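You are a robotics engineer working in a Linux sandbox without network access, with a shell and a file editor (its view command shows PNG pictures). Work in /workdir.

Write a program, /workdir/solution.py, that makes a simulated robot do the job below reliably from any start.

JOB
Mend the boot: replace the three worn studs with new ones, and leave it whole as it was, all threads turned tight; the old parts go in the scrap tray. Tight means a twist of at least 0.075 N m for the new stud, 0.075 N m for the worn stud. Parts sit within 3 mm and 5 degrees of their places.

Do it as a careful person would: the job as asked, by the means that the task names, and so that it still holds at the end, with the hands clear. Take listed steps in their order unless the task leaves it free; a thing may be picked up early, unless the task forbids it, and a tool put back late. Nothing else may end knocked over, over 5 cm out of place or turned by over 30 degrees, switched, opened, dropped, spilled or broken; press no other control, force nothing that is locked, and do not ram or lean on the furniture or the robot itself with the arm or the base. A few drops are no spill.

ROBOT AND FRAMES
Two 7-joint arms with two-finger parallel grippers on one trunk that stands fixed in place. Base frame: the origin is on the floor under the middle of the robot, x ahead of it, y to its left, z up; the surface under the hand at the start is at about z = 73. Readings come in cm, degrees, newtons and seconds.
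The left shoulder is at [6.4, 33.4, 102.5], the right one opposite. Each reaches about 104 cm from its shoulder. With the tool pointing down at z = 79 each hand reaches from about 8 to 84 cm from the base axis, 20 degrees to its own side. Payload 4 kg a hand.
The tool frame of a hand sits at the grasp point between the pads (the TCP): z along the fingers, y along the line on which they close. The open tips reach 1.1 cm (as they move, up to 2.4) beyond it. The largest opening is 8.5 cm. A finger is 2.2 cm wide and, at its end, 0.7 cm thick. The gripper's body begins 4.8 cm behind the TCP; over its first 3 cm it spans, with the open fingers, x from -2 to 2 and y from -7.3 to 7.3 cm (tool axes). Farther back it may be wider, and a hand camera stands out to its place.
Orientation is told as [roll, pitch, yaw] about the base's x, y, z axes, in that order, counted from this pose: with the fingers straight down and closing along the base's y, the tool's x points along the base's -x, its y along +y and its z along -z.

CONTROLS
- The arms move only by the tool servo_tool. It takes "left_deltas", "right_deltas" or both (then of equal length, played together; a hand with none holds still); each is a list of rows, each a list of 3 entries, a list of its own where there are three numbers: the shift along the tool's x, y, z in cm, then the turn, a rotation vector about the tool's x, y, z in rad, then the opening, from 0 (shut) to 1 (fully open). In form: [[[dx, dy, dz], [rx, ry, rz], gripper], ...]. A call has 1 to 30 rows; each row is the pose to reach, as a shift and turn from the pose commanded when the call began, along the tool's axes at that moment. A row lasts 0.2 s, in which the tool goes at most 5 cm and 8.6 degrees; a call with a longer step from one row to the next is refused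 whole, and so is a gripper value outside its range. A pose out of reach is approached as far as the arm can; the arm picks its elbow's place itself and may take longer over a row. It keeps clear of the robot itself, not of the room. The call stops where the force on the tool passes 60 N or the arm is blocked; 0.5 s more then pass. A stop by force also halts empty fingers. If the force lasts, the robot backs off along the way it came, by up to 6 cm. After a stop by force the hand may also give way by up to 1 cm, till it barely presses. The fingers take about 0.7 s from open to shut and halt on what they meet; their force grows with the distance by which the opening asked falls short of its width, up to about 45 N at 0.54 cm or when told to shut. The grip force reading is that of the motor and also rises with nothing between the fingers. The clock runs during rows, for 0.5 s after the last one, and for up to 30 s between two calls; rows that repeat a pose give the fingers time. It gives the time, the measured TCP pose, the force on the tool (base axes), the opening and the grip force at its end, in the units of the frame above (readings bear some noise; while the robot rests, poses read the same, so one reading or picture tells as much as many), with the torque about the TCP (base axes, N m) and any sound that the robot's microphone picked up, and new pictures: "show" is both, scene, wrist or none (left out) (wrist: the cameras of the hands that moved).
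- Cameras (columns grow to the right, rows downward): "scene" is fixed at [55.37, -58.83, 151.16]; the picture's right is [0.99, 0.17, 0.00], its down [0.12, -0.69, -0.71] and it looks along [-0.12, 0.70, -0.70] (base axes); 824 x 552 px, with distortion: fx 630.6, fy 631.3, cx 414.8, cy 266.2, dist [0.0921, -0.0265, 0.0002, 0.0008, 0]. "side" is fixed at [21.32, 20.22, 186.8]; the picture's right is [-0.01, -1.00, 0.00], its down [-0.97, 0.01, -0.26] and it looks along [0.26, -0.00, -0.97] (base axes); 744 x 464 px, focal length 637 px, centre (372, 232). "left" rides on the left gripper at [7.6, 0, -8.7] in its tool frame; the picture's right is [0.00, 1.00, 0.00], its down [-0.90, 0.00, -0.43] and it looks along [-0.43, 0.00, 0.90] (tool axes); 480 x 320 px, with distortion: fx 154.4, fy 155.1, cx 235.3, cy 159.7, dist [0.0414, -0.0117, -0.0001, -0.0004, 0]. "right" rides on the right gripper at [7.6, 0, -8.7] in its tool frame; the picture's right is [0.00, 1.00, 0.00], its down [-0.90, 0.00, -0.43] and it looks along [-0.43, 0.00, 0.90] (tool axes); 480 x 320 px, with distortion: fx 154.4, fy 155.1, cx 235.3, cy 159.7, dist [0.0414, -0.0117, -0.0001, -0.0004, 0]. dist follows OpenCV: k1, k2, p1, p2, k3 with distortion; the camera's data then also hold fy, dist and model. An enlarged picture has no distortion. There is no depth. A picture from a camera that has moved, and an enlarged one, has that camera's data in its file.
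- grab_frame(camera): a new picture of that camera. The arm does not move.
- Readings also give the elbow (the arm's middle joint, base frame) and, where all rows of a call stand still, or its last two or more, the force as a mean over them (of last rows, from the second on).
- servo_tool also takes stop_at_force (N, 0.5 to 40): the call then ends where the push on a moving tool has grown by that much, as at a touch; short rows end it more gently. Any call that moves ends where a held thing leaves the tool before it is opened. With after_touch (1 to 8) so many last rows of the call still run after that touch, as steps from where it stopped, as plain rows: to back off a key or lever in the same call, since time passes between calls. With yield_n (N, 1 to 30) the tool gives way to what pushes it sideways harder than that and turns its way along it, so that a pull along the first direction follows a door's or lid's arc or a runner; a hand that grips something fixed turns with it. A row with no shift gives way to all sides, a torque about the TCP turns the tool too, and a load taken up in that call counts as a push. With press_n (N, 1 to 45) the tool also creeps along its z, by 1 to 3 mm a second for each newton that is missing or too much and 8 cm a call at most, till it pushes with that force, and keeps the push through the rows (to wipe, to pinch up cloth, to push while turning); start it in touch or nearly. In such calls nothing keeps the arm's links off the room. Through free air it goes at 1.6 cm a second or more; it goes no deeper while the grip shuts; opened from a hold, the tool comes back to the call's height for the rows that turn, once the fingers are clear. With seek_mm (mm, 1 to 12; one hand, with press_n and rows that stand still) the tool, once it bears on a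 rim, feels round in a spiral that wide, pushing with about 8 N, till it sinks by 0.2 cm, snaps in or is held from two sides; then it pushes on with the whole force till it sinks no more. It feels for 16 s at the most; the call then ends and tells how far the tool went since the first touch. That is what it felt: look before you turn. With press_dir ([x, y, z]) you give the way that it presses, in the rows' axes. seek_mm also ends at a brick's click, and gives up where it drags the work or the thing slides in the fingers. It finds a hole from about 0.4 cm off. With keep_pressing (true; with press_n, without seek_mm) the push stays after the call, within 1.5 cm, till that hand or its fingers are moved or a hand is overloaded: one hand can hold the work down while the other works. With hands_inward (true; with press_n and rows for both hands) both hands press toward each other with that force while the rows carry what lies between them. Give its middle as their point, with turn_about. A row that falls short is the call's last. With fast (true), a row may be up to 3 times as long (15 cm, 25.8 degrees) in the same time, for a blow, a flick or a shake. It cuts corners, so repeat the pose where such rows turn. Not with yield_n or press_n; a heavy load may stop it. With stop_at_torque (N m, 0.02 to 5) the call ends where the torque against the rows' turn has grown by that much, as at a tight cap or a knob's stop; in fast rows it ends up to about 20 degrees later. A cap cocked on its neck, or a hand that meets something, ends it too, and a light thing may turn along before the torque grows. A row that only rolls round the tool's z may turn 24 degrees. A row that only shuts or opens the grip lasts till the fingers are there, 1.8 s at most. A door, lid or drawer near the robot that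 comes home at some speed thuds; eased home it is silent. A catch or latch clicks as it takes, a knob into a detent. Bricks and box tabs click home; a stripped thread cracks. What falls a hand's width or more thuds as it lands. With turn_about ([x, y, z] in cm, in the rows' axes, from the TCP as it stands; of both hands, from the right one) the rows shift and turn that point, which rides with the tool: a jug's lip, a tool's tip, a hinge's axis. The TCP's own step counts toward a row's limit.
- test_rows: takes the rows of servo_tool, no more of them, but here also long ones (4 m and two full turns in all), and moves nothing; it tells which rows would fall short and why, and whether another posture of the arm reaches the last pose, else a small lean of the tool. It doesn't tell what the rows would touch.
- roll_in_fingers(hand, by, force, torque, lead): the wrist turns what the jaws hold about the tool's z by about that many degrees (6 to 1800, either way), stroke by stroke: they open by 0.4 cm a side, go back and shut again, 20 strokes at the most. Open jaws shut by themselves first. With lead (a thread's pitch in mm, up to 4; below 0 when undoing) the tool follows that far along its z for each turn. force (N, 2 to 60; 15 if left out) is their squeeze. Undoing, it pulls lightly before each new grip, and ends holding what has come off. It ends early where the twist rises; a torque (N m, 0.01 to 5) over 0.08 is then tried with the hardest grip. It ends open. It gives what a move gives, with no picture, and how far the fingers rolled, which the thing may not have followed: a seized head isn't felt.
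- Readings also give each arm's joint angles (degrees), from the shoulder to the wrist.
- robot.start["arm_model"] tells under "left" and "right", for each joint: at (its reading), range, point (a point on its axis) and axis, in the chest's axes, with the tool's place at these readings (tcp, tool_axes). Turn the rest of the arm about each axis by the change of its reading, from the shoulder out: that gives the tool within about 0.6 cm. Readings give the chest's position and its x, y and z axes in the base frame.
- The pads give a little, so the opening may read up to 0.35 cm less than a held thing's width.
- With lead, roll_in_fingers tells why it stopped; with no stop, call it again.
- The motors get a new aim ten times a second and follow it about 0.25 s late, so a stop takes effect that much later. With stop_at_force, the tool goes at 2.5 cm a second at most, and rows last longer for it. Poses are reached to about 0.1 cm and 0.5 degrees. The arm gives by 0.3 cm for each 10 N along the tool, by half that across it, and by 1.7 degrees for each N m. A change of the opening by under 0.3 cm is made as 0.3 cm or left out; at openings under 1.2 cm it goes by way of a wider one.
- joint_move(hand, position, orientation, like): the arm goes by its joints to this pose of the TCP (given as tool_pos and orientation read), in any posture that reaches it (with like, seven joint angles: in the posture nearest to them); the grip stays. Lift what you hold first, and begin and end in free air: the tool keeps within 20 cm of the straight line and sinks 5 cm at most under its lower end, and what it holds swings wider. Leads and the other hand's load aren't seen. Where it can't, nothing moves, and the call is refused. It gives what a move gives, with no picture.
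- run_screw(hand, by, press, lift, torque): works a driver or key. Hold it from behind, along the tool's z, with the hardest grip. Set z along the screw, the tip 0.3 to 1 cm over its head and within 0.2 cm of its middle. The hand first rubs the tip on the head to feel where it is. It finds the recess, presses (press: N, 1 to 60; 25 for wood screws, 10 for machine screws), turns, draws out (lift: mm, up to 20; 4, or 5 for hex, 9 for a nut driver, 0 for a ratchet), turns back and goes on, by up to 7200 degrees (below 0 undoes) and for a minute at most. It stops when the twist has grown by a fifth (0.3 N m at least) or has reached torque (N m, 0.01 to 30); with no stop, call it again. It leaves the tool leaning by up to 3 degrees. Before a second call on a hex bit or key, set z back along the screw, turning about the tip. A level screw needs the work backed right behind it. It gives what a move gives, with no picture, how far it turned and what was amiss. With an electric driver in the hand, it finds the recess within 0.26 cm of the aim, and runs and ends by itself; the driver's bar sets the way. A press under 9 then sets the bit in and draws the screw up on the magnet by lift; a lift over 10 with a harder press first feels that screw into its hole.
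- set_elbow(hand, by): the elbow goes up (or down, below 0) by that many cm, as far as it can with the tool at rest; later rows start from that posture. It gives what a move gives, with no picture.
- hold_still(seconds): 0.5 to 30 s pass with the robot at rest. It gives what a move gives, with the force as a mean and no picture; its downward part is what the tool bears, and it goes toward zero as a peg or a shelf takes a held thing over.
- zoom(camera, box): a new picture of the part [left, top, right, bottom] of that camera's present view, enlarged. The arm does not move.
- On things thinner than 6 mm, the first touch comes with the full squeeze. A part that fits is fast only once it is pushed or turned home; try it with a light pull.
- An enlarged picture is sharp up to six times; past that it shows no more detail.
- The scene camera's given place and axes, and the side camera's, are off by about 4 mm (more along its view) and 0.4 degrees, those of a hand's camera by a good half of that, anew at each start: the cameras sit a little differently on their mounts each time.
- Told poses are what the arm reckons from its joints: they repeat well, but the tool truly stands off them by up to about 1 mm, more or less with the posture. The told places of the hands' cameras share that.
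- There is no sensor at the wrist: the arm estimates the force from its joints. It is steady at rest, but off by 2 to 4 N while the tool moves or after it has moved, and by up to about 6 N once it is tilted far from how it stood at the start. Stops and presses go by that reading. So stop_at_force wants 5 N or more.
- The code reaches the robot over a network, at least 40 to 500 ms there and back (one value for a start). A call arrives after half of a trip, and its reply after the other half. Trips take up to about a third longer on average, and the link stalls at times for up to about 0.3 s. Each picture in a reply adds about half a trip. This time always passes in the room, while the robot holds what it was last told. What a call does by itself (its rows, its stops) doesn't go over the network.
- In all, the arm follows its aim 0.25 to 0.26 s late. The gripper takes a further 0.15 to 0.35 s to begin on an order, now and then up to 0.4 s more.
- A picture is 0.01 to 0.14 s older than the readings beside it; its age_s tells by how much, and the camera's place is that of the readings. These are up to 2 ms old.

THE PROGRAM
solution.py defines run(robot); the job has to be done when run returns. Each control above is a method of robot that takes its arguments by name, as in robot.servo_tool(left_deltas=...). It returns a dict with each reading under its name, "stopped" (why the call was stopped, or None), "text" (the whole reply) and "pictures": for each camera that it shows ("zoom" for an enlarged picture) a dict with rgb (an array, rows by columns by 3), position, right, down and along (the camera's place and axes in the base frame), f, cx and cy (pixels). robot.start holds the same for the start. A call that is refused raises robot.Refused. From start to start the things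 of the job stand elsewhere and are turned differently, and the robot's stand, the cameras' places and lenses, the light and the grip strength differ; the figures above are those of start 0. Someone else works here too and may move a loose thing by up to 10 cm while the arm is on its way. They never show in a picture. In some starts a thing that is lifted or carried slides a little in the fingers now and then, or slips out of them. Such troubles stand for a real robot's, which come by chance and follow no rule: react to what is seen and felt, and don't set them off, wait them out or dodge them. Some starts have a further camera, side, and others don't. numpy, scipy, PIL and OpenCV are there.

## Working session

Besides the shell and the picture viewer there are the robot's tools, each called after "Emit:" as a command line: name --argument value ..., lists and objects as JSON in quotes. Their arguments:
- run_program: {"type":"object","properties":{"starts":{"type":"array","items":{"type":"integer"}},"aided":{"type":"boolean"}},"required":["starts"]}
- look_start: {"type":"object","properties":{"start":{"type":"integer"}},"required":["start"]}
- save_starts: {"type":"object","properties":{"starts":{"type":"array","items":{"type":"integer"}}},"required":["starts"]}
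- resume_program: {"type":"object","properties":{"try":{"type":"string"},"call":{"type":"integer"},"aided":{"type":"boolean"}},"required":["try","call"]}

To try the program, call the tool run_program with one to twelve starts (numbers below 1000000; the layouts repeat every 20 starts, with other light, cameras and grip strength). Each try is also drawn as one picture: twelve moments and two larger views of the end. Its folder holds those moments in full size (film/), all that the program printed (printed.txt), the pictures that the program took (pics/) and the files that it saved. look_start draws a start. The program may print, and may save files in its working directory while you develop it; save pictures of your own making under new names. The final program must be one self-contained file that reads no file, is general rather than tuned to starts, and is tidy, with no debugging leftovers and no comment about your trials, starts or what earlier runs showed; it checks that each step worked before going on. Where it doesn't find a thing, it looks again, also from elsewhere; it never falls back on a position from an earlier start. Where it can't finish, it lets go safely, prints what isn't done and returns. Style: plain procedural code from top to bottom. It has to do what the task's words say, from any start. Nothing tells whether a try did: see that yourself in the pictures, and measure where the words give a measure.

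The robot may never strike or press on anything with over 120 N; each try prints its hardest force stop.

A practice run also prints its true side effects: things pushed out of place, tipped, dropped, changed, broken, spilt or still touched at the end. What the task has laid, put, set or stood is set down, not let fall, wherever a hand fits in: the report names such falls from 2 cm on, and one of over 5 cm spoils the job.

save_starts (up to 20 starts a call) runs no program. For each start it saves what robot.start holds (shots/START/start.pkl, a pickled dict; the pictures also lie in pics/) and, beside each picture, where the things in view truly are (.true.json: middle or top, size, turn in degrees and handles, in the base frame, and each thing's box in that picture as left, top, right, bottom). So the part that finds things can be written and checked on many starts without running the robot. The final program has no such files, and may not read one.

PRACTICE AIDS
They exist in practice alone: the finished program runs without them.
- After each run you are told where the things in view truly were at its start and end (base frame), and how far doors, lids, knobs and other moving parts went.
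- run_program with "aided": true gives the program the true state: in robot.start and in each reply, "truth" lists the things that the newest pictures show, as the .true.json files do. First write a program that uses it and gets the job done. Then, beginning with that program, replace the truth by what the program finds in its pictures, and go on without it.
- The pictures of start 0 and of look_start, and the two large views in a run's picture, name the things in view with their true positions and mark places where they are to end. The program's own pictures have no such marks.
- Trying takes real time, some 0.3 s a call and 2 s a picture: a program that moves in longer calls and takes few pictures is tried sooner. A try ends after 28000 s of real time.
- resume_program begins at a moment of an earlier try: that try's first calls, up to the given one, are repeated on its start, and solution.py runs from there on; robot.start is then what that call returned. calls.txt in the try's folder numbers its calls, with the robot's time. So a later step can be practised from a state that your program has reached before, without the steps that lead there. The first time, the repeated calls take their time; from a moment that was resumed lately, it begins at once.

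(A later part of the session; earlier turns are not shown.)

View /workdir/runs/020_start36/film.png

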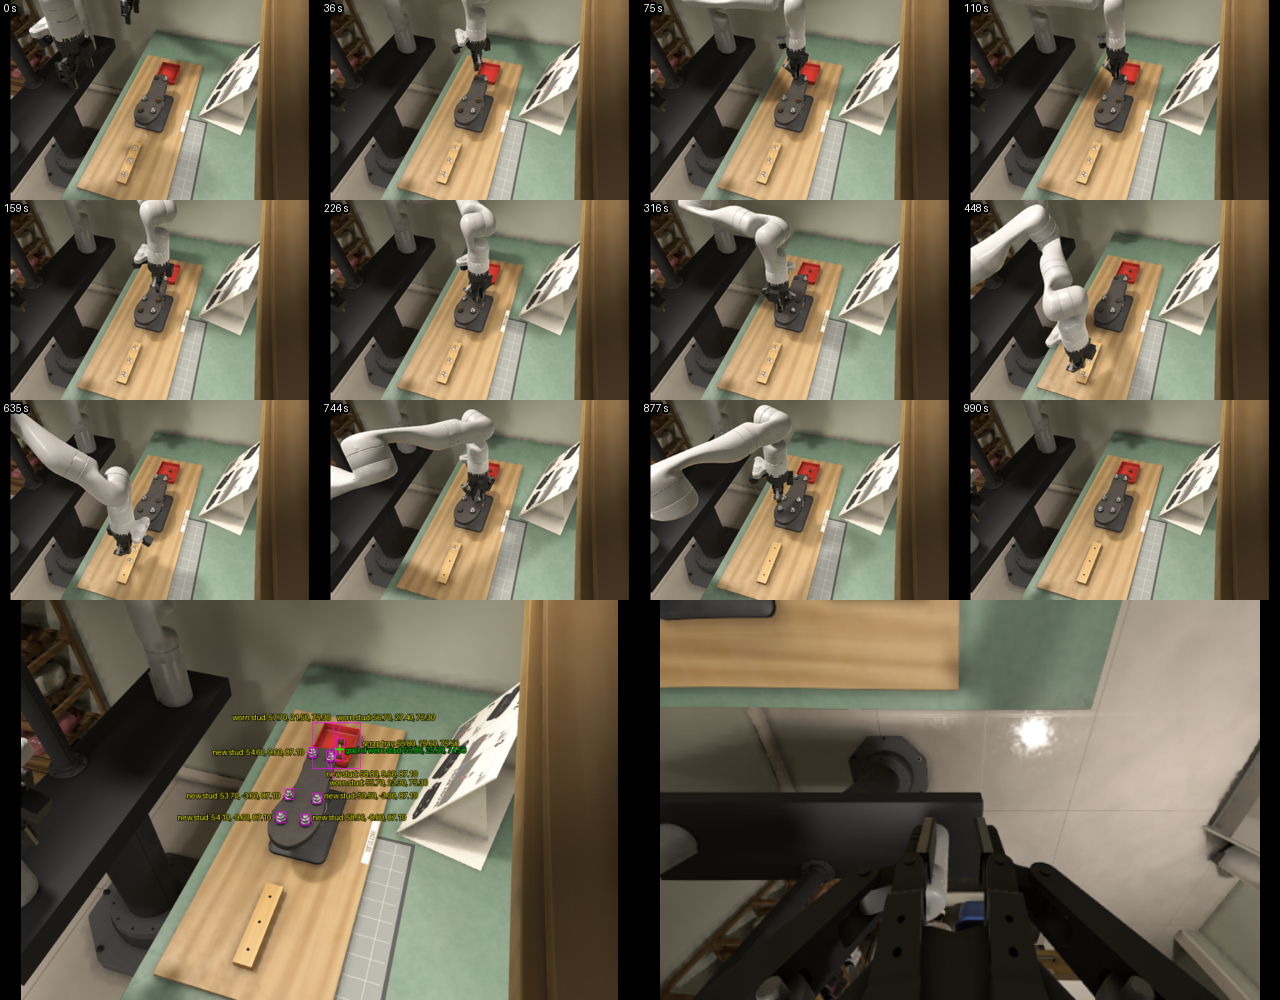

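```bash
cd /workdir && md5sum solution.py dev/final_a.py && wc solution.py && grep -n "DEV\|open(\|truth" solution.py | head; ls runs | tail -5
```

```text
6d5d093491e0bca1bc2c4e0beeea4ff3  solution.py
6d5d093491e0bca1bc2c4e0beeea4ff3  dev/final_a.py
 1069  6125 47579 solution.py
020_start43
020_start44
020_start45
020_start46
020_start47
```

Emit:
run_program --starts '[48,49,50,51,52,53,54,55,56,57,58,59]'

```text
start 48: the program ran to its end; ended at 1220 s after 399 calls; force stops 0; side effects: none; picture: runs/021_start48/film.png
truly, at the start (base frame, cm): new stud middle [60.3, -15.9, 76.5], turned -90.0 degrees; new stud middle [63.9, 14.5, 87.1], turned -90.0 degrees; new stud middle [58.8, 1.3, 87.1], turned -90.0 degrees; new stud middle [60.3, -21.4, 76.5], turned -90.0 degrees; new stud middle [60.3, -26.9, 76.5], turned -90.0 degrees; new stud middle [64.0, -3.9, 87.1], turned -90.0 degrees; worn stud middle [59.7, 14.5, 86.8], turned -90.0 degrees; worn stud middle [64.6, 1.9, 86.8], turned -90.0 degrees; worn stud middle [59.2, -4.7, 86.8], turned -90.0 degrees; scrap top [61.3, 30.1, 74.5], turned -90.0 degrees; football boot middle [61.8, 4.1, 80.3], turned -90.0 degrees; scrap tray middle [61.3, 30.1, 75.5], turned -90.0 degrees; boot studs job board middle [61.3, 4.1, 74.4], turned -90.0 degrees
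truly, at the end (base frame, cm): new stud middle [59.1, -4.6, 87.1], turned 179.0 degrees; new stud middle [63.8, 14.6, 87.1], turned -90.0 degrees; new stud middle [58.7, 1.4, 87.1], turned -90.0 degrees; new stud middle [64.5, 2.0, 87.1], turned 158.0 degrees; new stud middle [59.6, 14.6, 87.1], turned 72.0 degrees; new stud middle [63.9, -3.8, 87.1], turned -90.0 degrees; worn stud middle [61.3, 28.5, 75.3], turned 151.0 degrees; worn stud middle [62.5, 32.6, 75.3], turned -152.0 degrees; worn stud middle [59.6, 31.0, 75.3], turned -149.0 degrees; scrap top [61.4, 30.2, 74.5], turned -90.0 degrees
The boot is mended.

start 49: the program ran to its end; ended at 997 s after 363 calls; force stops 0; side effects: none; picture: runs/021_start49/film.png
truly, at the start (base frame, cm): new stud middle [45.3, -10.9, 76.5], turned -90.0 degrees; new stud middle [48.9, 19.5, 87.1], turned -90.0 degrees; new stud middle [43.8, 6.3, 87.1], turned -90.0 degrees; new stud middle [45.3, -16.4, 76.5], turned -90.0 degrees; new stud middle [45.3, -21.9, 76.5], turned -90.0 degrees; new stud middle [49.0, 1.1, 87.1], turned -90.0 degrees; worn stud middle [44.7, 19.5, 86.8], turned -90.0 degrees; worn stud middle [49.6, 6.9, 86.8], turned -90.0 degrees; worn stud middle [44.2, 0.3, 86.8], turned -90.0 degrees; scrap top [46.3, 35.1, 74.5], turned -90.0 degrees; scrap tray middle [46.3, 35.1, 75.5], turned -90.0 degrees; football boot middle [46.8, 9.1, 80.3], turned -90.0 degrees; boot studs job board middle [46.3, 9.1, 74.4], turned -90.0 degrees; boot stud leaflet middle [79.6, 30.2, 86.3], turned -102.0 degrees
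truly, at the end (base frame, cm): new stud middle [44.9, 19.4, 87.1], turned 159.0 degrees; new stud middle [49.1, 19.3, 87.1], turned -91.0 degrees; new stud middle [43.8, 6.2, 87.1], turned -91.0 degrees; new stud middle [44.0, 0.2, 87.1], turned 179.0 degrees; new stud middle [49.6, 6.7, 87.1], turned -172.0 degrees; new stud middle [48.9, 0.9, 87.1], turned -91.0 degrees; worn stud middle [46.9, 33.3, 75.3], turned -149.0 degrees; worn stud middle [45.9, 36.9, 75.3], turned -148.0 degrees; worn stud middle [44.6, 31.2, 75.3], turned -148.0 degrees; scrap top [46.3, 35.1, 74.5], turned -90.0 degrees; scrap tray middle [46.3, 35.1, 75.5], turned -90.0 degrees; football boot middle [46.8, 8.9, 80.3], turned -91.0 degrees
The boot is mended.

start 50: the program ran to its end; ended at 980 s after 359 calls; force stops 0; side effects: none; picture: runs/021_start50/film.png
truly, at the start (base frame, cm): new stud middle [55.3, -15.9, 76.5], turned -90.0 degrees; new stud middle [58.9, 14.5, 87.1], turned -90.0 degrees; new stud middle [53.8, 1.3, 87.1], turned -90.0 degrees; new stud middle [55.3, -21.4, 76.5], turned -90.0 degrees; new stud middle [55.3, -26.9, 76.5], turned -90.0 degrees; new stud middle [59.0, -3.9, 87.1], turned -90.0 degrees; worn stud middle [54.7, 14.5, 86.8], turned -90.0 degrees; worn stud middle [59.6, 1.9, 86.8], turned -90.0 degrees; worn stud middle [54.2, -4.7, 86.8], turned -90.0 degrees; scrap top [56.3, 30.1, 74.5], turned -90.0 degrees; football boot middle [56.8, 4.1, 80.3], turned -90.0 degrees; scrap tray middle [56.3, 30.1, 75.5], turned -90.0 degrees; boot studs job board middle [56.3, 4.1, 74.4], turned -90.0 degrees
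truly, at the end (base frame, cm): new stud middle [54.1, -4.8, 87.1], turned -175.0 degrees; new stud middle [58.7, 14.5, 87.1], turned -90.0 degrees; new stud middle [53.7, 1.2, 87.1], turned -90.0 degrees; new stud middle [59.5, 1.9, 87.1], turned 177.0 degrees; new stud middle [54.5, 14.4, 87.1], turned 159.0 degrees; new stud middle [58.9, -3.9, 87.1], turned -90.0 degrees; worn stud middle [56.1, 27.9, 75.3], turned -149.0 degrees; worn stud middle [57.2, 32.3, 75.3], turned -152.0 degrees; worn stud middle [54.4, 30.5, 75.3], turned -149.0 degrees; scrap top [56.3, 30.0, 74.5], turned -90.0 degrees; scrap tray middle [56.3, 30.0, 75.5], turned -90.0 degrees
The boot is mended.

start 51: the program ran to its end; ended at 1256 s after 491 calls; force stops 0; side effects: none; picture: runs/021_start51/film.png
truly, at the start (base frame, cm): new stud middle [60.3, -5.9, 76.5], turned -90.0 degrees; new stud middle [63.9, 24.5, 87.1], turned -90.0 degrees; new stud middle [58.8, 11.3, 87.1], turned -90.0 degrees; new stud middle [60.3, -11.4, 76.5], turned -90.0 degrees; new stud middle [60.3, -16.9, 76.5], turned -90.0 degrees; new stud middle [64.0, 6.1, 87.1], turned -90.0 degrees; worn stud middle [59.7, 24.5, 86.8], turned -90.0 degrees; worn stud middle [64.6, 11.9, 86.8], turned -90.0 degrees; worn stud middle [59.2, 5.3, 86.8], turned -90.0 degrees; scrap top [61.3, 40.1, 74.5], turned -90.0 degrees; football boot middle [61.8, 14.1, 80.3], turned -90.0 degrees; scrap tray middle [61.3, 40.1, 75.5], turned -90.0 degrees; boot studs job board middle [61.3, 14.1, 74.4], turned -90.0 degrees
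truly, at the end (base frame, cm): new stud middle [59.5, 24.6, 87.1], turned 152.0 degrees; new stud middle [63.7, 24.6, 87.1], turned -90.0 degrees; new stud middle [58.6, 11.4, 87.1], turned -90.0 degrees; new stud middle [59.1, 5.4, 87.1], turned 160.0 degrees; new stud middle [64.4, 12.0, 87.1], turned 136.0 degrees; new stud middle [63.8, 6.2, 87.1], turned -90.0 degrees; worn stud middle [61.0, 38.3, 75.3], turned 91.0 degrees; worn stud middle [61.5, 42.3, 75.3], turned -151.0 degrees; worn stud middle [59.2, 41.4, 75.3], turned -150.0 degrees; scrap top [61.2, 40.1, 74.5], turned -90.0 degrees
Setback: the stud has slipped out of the fingers.
The boot is mended.

start 52: the program ran to its end; ended at 1117 s after 417 calls; force stops 0; side effects: none; picture: runs/021_start52/film.png
truly, at the start (base frame, cm): new stud middle [60.3, -15.9, 76.5], turned -90.0 degrees; new stud middle [63.9, 14.5, 87.1], turned -90.0 degrees; new stud middle [58.8, 1.3, 87.1], turned -90.0 degrees; new stud middle [60.3, -21.4, 76.5], turned -90.0 degrees; new stud middle [60.3, -26.9, 76.5], turned -90.0 degrees; new stud middle [64.0, -3.9, 87.1], turned -90.0 degrees; worn stud middle [59.7, 14.5, 86.8], turned -90.0 degrees; worn stud middle [64.6, 1.9, 86.8], turned -90.0 degrees; worn stud middle [59.2, -4.7, 86.8], turned -90.0 degrees; scrap top [61.3, 30.1, 74.5], turned -90.0 degrees; scrap tray middle [61.3, 30.1, 75.5], turned -90.0 degrees; football boot middle [61.8, 4.1, 80.3], turned -90.0 degrees; boot studs job board middle [61.3, 4.1, 74.4], turned -90.0 degrees
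truly, at the end (base frame, cm): new stud middle [59.3, -4.5, 87.1], turned 178.0 degrees; new stud middle [64.0, 14.7, 87.1], turned -90.0 degrees; new stud middle [58.9, 1.5, 87.1], turned -90.0 degrees; new stud middle [64.7, 2.1, 87.1], turned 159.0 degrees; new stud middle [59.8, 14.7, 87.1], turned -154.0 degrees; new stud middle [64.1, -3.7, 87.1], turned -90.0 degrees; worn stud middle [61.3, 28.3, 75.3], turned -150.0 degrees; worn stud middle [62.2, 32.3, 75.3], turned -144.0 degrees; worn stud middle [59.5, 31.0, 75.3], turned -149.0 degrees; scrap top [61.4, 30.2, 74.5], turned -90.0 degrees
The boot is mended.

start 53: the program ran to its end; ended at 1041 s after 364 calls; force stops 0; side effects: none; picture: runs/021_start53/film.png
truly, at the start (base frame, cm): new stud middle [50.3, -15.9, 76.5], turned -90.0 degrees; new stud middle [53.9, 14.5, 87.1], turned -90.0 degrees; new stud middle [48.8, 1.3, 87.1], turned -90.0 degrees; new stud middle [50.3, -21.4, 76.5], turned -90.0 degrees; new stud middle [50.3, -26.9, 76.5], turned -90.0 degrees; new stud middle [54.0, -3.9, 87.1], turned -90.0 degrees; worn stud middle [49.7, 14.5, 86.8], turned -90.0 degrees; worn stud middle [54.6, 1.9, 86.8], turned -90.0 degrees; worn stud middle [49.2, -4.7, 86.8], turned -90.0 degrees; scrap top [51.3, 30.1, 74.5], turned -90.0 degrees; football boot middle [51.8, 4.1, 80.3], turned -90.0 degrees; boot studs job board middle [51.3, 4.1, 74.4], turned -90.0 degrees; scrap tray middle [51.3, 30.1, 75.5], turned -90.0 degrees
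truly, at the end (base frame, cm): new stud middle [49.2, -4.6, 87.1], turned -169.0 degrees; new stud middle [53.9, 14.6, 87.1], turned -90.0 degrees; new stud middle [48.8, 1.4, 87.1], turned -90.0 degrees; new stud middle [54.6, 2.0, 87.1], turned -174.0 degrees; new stud middle [49.7, 14.6, 87.1], turned -174.0 degrees; new stud middle [54.0, -3.8, 87.1], turned -90.0 degrees; worn stud middle [51.5, 28.0, 75.3], turned -148.0 degrees; worn stud middle [50.7, 32.1, 75.3], turned -147.0 degrees; worn stud middle [53.3, 30.6, 75.3], turned -148.0 degrees; scrap top [51.4, 30.1, 74.5], turned -90.0 degrees; scrap tray middle [51.4, 30.1, 75.5], turned -90.0 degrees
The boot is mended.

start 54: the program ran to its end; ended at 1196 s after 392 calls; force stops 0; side effects: none; picture: runs/021_start54/film.png
truly, at the start (base frame, cm): new stud middle [60.3, -5.9, 76.5], turned -90.0 degrees; new stud middle [63.9, 24.5, 87.1], turned -90.0 degrees; new stud middle [58.8, 11.3, 87.1], turned -90.0 degrees; new stud middle [60.3, -11.4, 76.5], turned -90.0 degrees; new stud middle [60.3, -16.9, 76.5], turned -90.0 degrees; new stud middle [64.0, 6.1, 87.1], turned -90.0 degrees; worn stud middle [59.7, 24.5, 86.8], turned -90.0 degrees; worn stud middle [64.6, 11.9, 86.8], turned -90.0 degrees; worn stud middle [59.2, 5.3, 86.8], turned -90.0 degrees; scrap top [61.3, 40.1, 74.5], turned -90.0 degrees; football boot middle [61.8, 14.1, 80.3], turned -90.0 degrees; scrap tray middle [61.3, 40.1, 75.5], turned -90.0 degrees; boot studs job board middle [61.3, 14.1, 74.4], turned -90.0 degrees
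truly, at the end (base frame, cm): new stud middle [59.7, 24.5, 87.1], turned 148.0 degrees; new stud middle [63.9, 24.5, 87.1], turned -90.0 degrees; new stud middle [58.7, 11.3, 87.1], turned -90.0 degrees; new stud middle [59.1, 5.3, 87.1], turned 173.0 degrees; new stud middle [64.5, 11.9, 87.1], turned 135.0 degrees; new stud middle [63.9, 6.1, 87.1], turned -90.0 degrees; worn stud middle [61.1, 37.9, 75.3], turned 89.0 degrees; worn stud middle [61.7, 41.6, 75.3], turned -150.0 degrees; worn stud middle [59.0, 39.7, 75.3], turned -150.0 degrees; scrap top [61.2, 40.1, 74.5], turned -90.0 degrees
The boot is mended.

start 55: the program ran to its end; ended at 1023 s after 361 calls; force stops 0; side effects: none; picture: runs/021_start55/film.png
truly, at the start (base frame, cm): new stud middle [55.3, -20.9, 76.5], turned -90.0 degrees; new stud middle [58.9, 9.5, 87.1], turned -90.0 degrees; new stud middle [53.8, -3.7, 87.1], turned -90.0 degrees; new stud middle [55.3, -26.4, 76.5], turned -90.0 degrees; new stud middle [55.3, -31.9, 76.5], turned -90.0 degrees; new stud middle [59.0, -8.9, 87.1], turned -90.0 degrees; worn stud middle [54.7, 9.5, 86.8], turned -90.0 degrees; worn stud middle [59.6, -3.1, 86.8], turned -90.0 degrees; worn stud middle [54.2, -9.7, 86.8], turned -90.0 degrees; scrap top [56.3, 25.1, 74.5], turned -90.0 degrees; football boot middle [56.8, -0.9, 80.3], turned -90.0 degrees; boot studs job board middle [56.3, -0.9, 74.4], turned -90.0 degrees
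truly, at the end (base frame, cm): new stud middle [54.2, -9.6, 87.1], turned -175.0 degrees; new stud middle [58.9, 9.6, 87.1], turned -90.0 degrees; new stud middle [53.8, -3.6, 87.1], turned -90.0 degrees; new stud middle [59.6, -3.0, 87.1], turned 163.0 degrees; new stud middle [54.7, 9.6, 87.1], turned 179.0 degrees; new stud middle [59.0, -8.8, 87.1], turned -90.0 degrees; worn stud middle [56.3, 23.0, 75.3], turned 151.0 degrees; worn stud middle [55.6, 27.0, 75.3], turned -149.0 degrees; worn stud middle [58.2, 25.4, 75.3], turned -150.0 degrees; scrap top [56.4, 25.1, 74.5], turned -90.0 degrees; scrap tray middle [56.4, 25.1, 75.5], turned -90.0 degrees
The boot is mended.

start 56: the program ran to its end; ended at 1001 s after 363 calls; force stops 0; side effects: none; picture: runs/021_start56/film.png
truly, at the start (base frame, cm): new stud middle [55.3, -20.9, 76.5], turned -90.0 degrees; new stud middle [58.9, 9.5, 87.1], turned -90.0 degrees; new stud middle [53.8, -3.7, 87.1], turned -90.0 degrees; new stud middle [55.3, -26.4, 76.5], turned -90.0 degrees; new stud middle [55.3, -31.9, 76.5], turned -90.0 degrees; new stud middle [59.0, -8.9, 87.1], turned -90.0 degrees; worn stud middle [54.7, 9.5, 86.8], turned -90.0 degrees; worn stud middle [59.6, -3.1, 86.8], turned -90.0 degrees; worn stud middle [54.2, -9.7, 86.8], turned -90.0 degrees; scrap top [56.3, 25.1, 74.5], turned -90.0 degrees; football boot middle [56.8, -0.9, 80.3], turned -90.0 degrees; boot studs job board middle [56.3, -0.9, 74.4], turned -90.0 degrees; scrap tray middle [56.3, 25.1, 75.5], turned -90.0 degrees
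truly, at the end (base frame, cm): new stud middle [54.4, -9.6, 87.1], turned -178.0 degrees; new stud middle [59.0, 9.7, 87.1], turned -90.0 degrees; new stud middle [53.9, -3.6, 87.1], turned -90.0 degrees; new stud middle [59.7, -2.9, 87.1], turned 177.0 degrees; new stud middle [54.8, 9.6, 87.1], turned -179.0 degrees; new stud middle [59.2, -8.7, 87.1], turned -90.0 degrees; worn stud middle [56.3, 23.2, 75.3], turned 151.0 degrees; worn stud middle [54.8, 27.0, 75.3], turned -152.0 degrees; worn stud middle [58.0, 25.6, 75.3], turned -150.0 degrees; scrap top [56.3, 25.0, 74.5], turned -90.0 degrees; scrap tray middle [56.3, 25.0, 75.5], turned -90.0 degrees
The boot is mended.

start 57: the program ran to its end; ended at 986 s after 360 calls; force stops 0; side effects: none; picture: runs/021_start57/film.png
truly, at the start (base frame, cm): new stud middle [55.3, -15.9, 76.5], turned -90.0 degrees; new stud middle [58.9, 14.5, 87.1], turned -90.0 degrees; new stud middle [53.8, 1.3, 87.1], turned -90.0 degrees; new stud middle [55.3, -21.4, 76.5], turned -90.0 degrees; new stud middle [55.3, -26.9, 76.5], turned -90.0 degrees; new stud middle [59.0, -3.9, 87.1], turned -90.0 degrees; worn stud middle [54.7, 14.5, 86.8], turned -90.0 degrees; worn stud middle [59.6, 1.9, 86.8], turned -90.0 degrees; worn stud middle [54.2, -4.7, 86.8], turned -90.0 degrees; scrap top [56.3, 30.1, 74.5], turned -90.0 degrees; football boot middle [56.8, 4.1, 80.3], turned -90.0 degrees; scrap tray middle [56.3, 30.1, 75.5], turned -90.0 degrees
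truly, at the end (base frame, cm): new stud middle [54.3, -4.6, 87.1], turned -174.0 degrees; new stud middle [58.9, 14.6, 87.1], turned -90.0 degrees; new stud middle [53.9, 1.4, 87.1], turned -90.0 degrees; new stud middle [59.7, 2.0, 87.1], turned 176.0 degrees; new stud middle [54.7, 14.6, 87.1], turned 176.0 degrees; new stud middle [59.1, -3.8, 87.1], turned -90.0 degrees; worn stud middle [56.3, 28.1, 75.3], turned 151.0 degrees; worn stud middle [57.2, 32.1, 75.3], turned -148.0 degrees; worn stud middle [54.5, 30.6, 75.3], turned -149.0 degrees; scrap top [56.4, 30.1, 74.5], turned -90.0 degrees; scrap tray middle [56.4, 30.1, 75.5], turned -90.0 degrees
The boot is mended.

start 58: the program ran to its end; ended at 1146 s after 442 calls; force stops 0; side effects: none; picture: runs/021_start58/film.png
truly, at the start (base frame, cm): new stud middle [60.3, -10.9, 76.5], turned -90.0 degrees; new stud middle [63.9, 19.5, 87.1], turned -90.0 degrees; new stud middle [58.8, 6.3, 87.1], turned -90.0 degrees; new stud middle [60.3, -16.4, 76.5], turned -90.0 degrees; new stud middle [60.3, -21.9, 76.5], turned -90.0 degrees; new stud middle [64.0, 1.1, 87.1], turned -90.0 degrees; worn stud middle [59.7, 19.5, 86.8], turned -90.0 degrees; worn stud middle [64.6, 6.9, 86.8], turned -90.0 degrees; worn stud middle [59.2, 0.3, 86.8], turned -90.0 degrees; scrap top [61.3, 35.1, 74.5], turned -90.0 degrees; football boot middle [61.8, 9.1, 80.3], turned -90.0 degrees
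truly, at the end (base frame, cm): new stud middle [58.9, 0.4, 87.1], turned 177.0 degrees; new stud middle [63.7, 19.6, 87.1], turned -90.0 degrees; new stud middle [58.5, 6.4, 87.1], turned -90.0 degrees; new stud middle [64.3, 7.0, 87.1], turned 136.0 degrees; new stud middle [59.5, 19.6, 87.1], turned 75.0 degrees; new stud middle [63.7, 1.2, 87.1], turned -90.0 degrees; worn stud middle [61.1, 33.4, 75.3], turned 151.0 degrees; worn stud middle [60.1, 37.4, 75.3], turned -154.0 degrees; worn stud middle [62.9, 36.1, 75.3], turned -149.0 degrees; scrap top [61.4, 35.2, 74.5], turned -90.0 degrees
The boot is mended.

start 59: the program ran to its end; ended at 1076 s after 366 calls; force stops 0; side effects: none; picture: runs/021_start59/film.png
truly, at the start (base frame, cm): new stud middle [50.3, -25.9, 76.5], turned -90.0 degrees; new stud middle [53.9, 4.5, 87.1], turned -90.0 degrees; new stud middle [48.8, -8.7, 87.1], turned -90.0 degrees; new stud middle [50.3, -31.4, 76.5], turned -90.0 degrees; new stud middle [50.3, -36.9, 76.5], turned -90.0 degrees; new stud middle [54.0, -13.9, 87.1], turned -90.0 degrees; worn stud middle [49.7, 4.5, 86.8], turned -90.0 degrees; worn stud middle [54.6, -8.1, 86.8], turned -90.0 degrees; worn stud middle [49.2, -14.7, 86.8], turned -90.0 degrees; scrap top [51.3, 20.1, 74.5], turned -90.0 degrees; football boot middle [51.8, -5.9, 80.3], turned -90.0 degrees; scrap tray middle [51.3, 20.1, 75.5], turned -90.0 degrees; boot studs job board middle [51.3, -5.9, 74.4], turned -90.0 degrees
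truly, at the end (base frame, cm): new stud middle [49.2, -14.6, 87.1], turned -179.0 degrees; new stud middle [53.8, 4.6, 87.1], turned -90.0 degrees; new stud middle [48.8, -8.6, 87.1], turned -90.0 degrees; new stud middle [49.6, 4.6, 87.1], turned -169.0 degrees; new stud middle [54.6, -8.0, 87.1], turned 166.0 degrees; new stud middle [54.0, -13.8, 87.1], turned -90.0 degrees; worn stud middle [51.8, 18.6, 75.3], turned 151.0 degrees; worn stud middle [50.9, 22.4, 75.3], turned -149.0 degrees; worn stud middle [49.8, 16.6, 75.3], turned -149.0 degrees; scrap top [51.4, 20.1, 74.5], turned -90.0 degrees; scrap tray middle [51.4, 20.1, 75.5], turned -90.0 degrees
The boot is mended.
```

```bash
cd /workdir; echo ------; cat runs/021_start51/printed.txt; ls runs/021_start51; sed -n 1,12p runs/021_start51/calls.txt | cut -c1-260
```

```text
------
Setback: the stud has slipped out of the fingers.
The boot is mended.
calls.txt
film
film.png
pics
printed.txt
solution.py
1 1.5 s servo_tool
2 4.1 s servo_tool
3 5.7 s servo_tool
4 7.9 s servo_tool
5 10.6 s servo_tool
6 10.7 s zoom
7 12.4 s servo_tool
8 12.5 s zoom
9 14.8 s servo_tool
10 14.9 s zoom
11 17.0 s servo_tool
12 17.1 s zoom
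```

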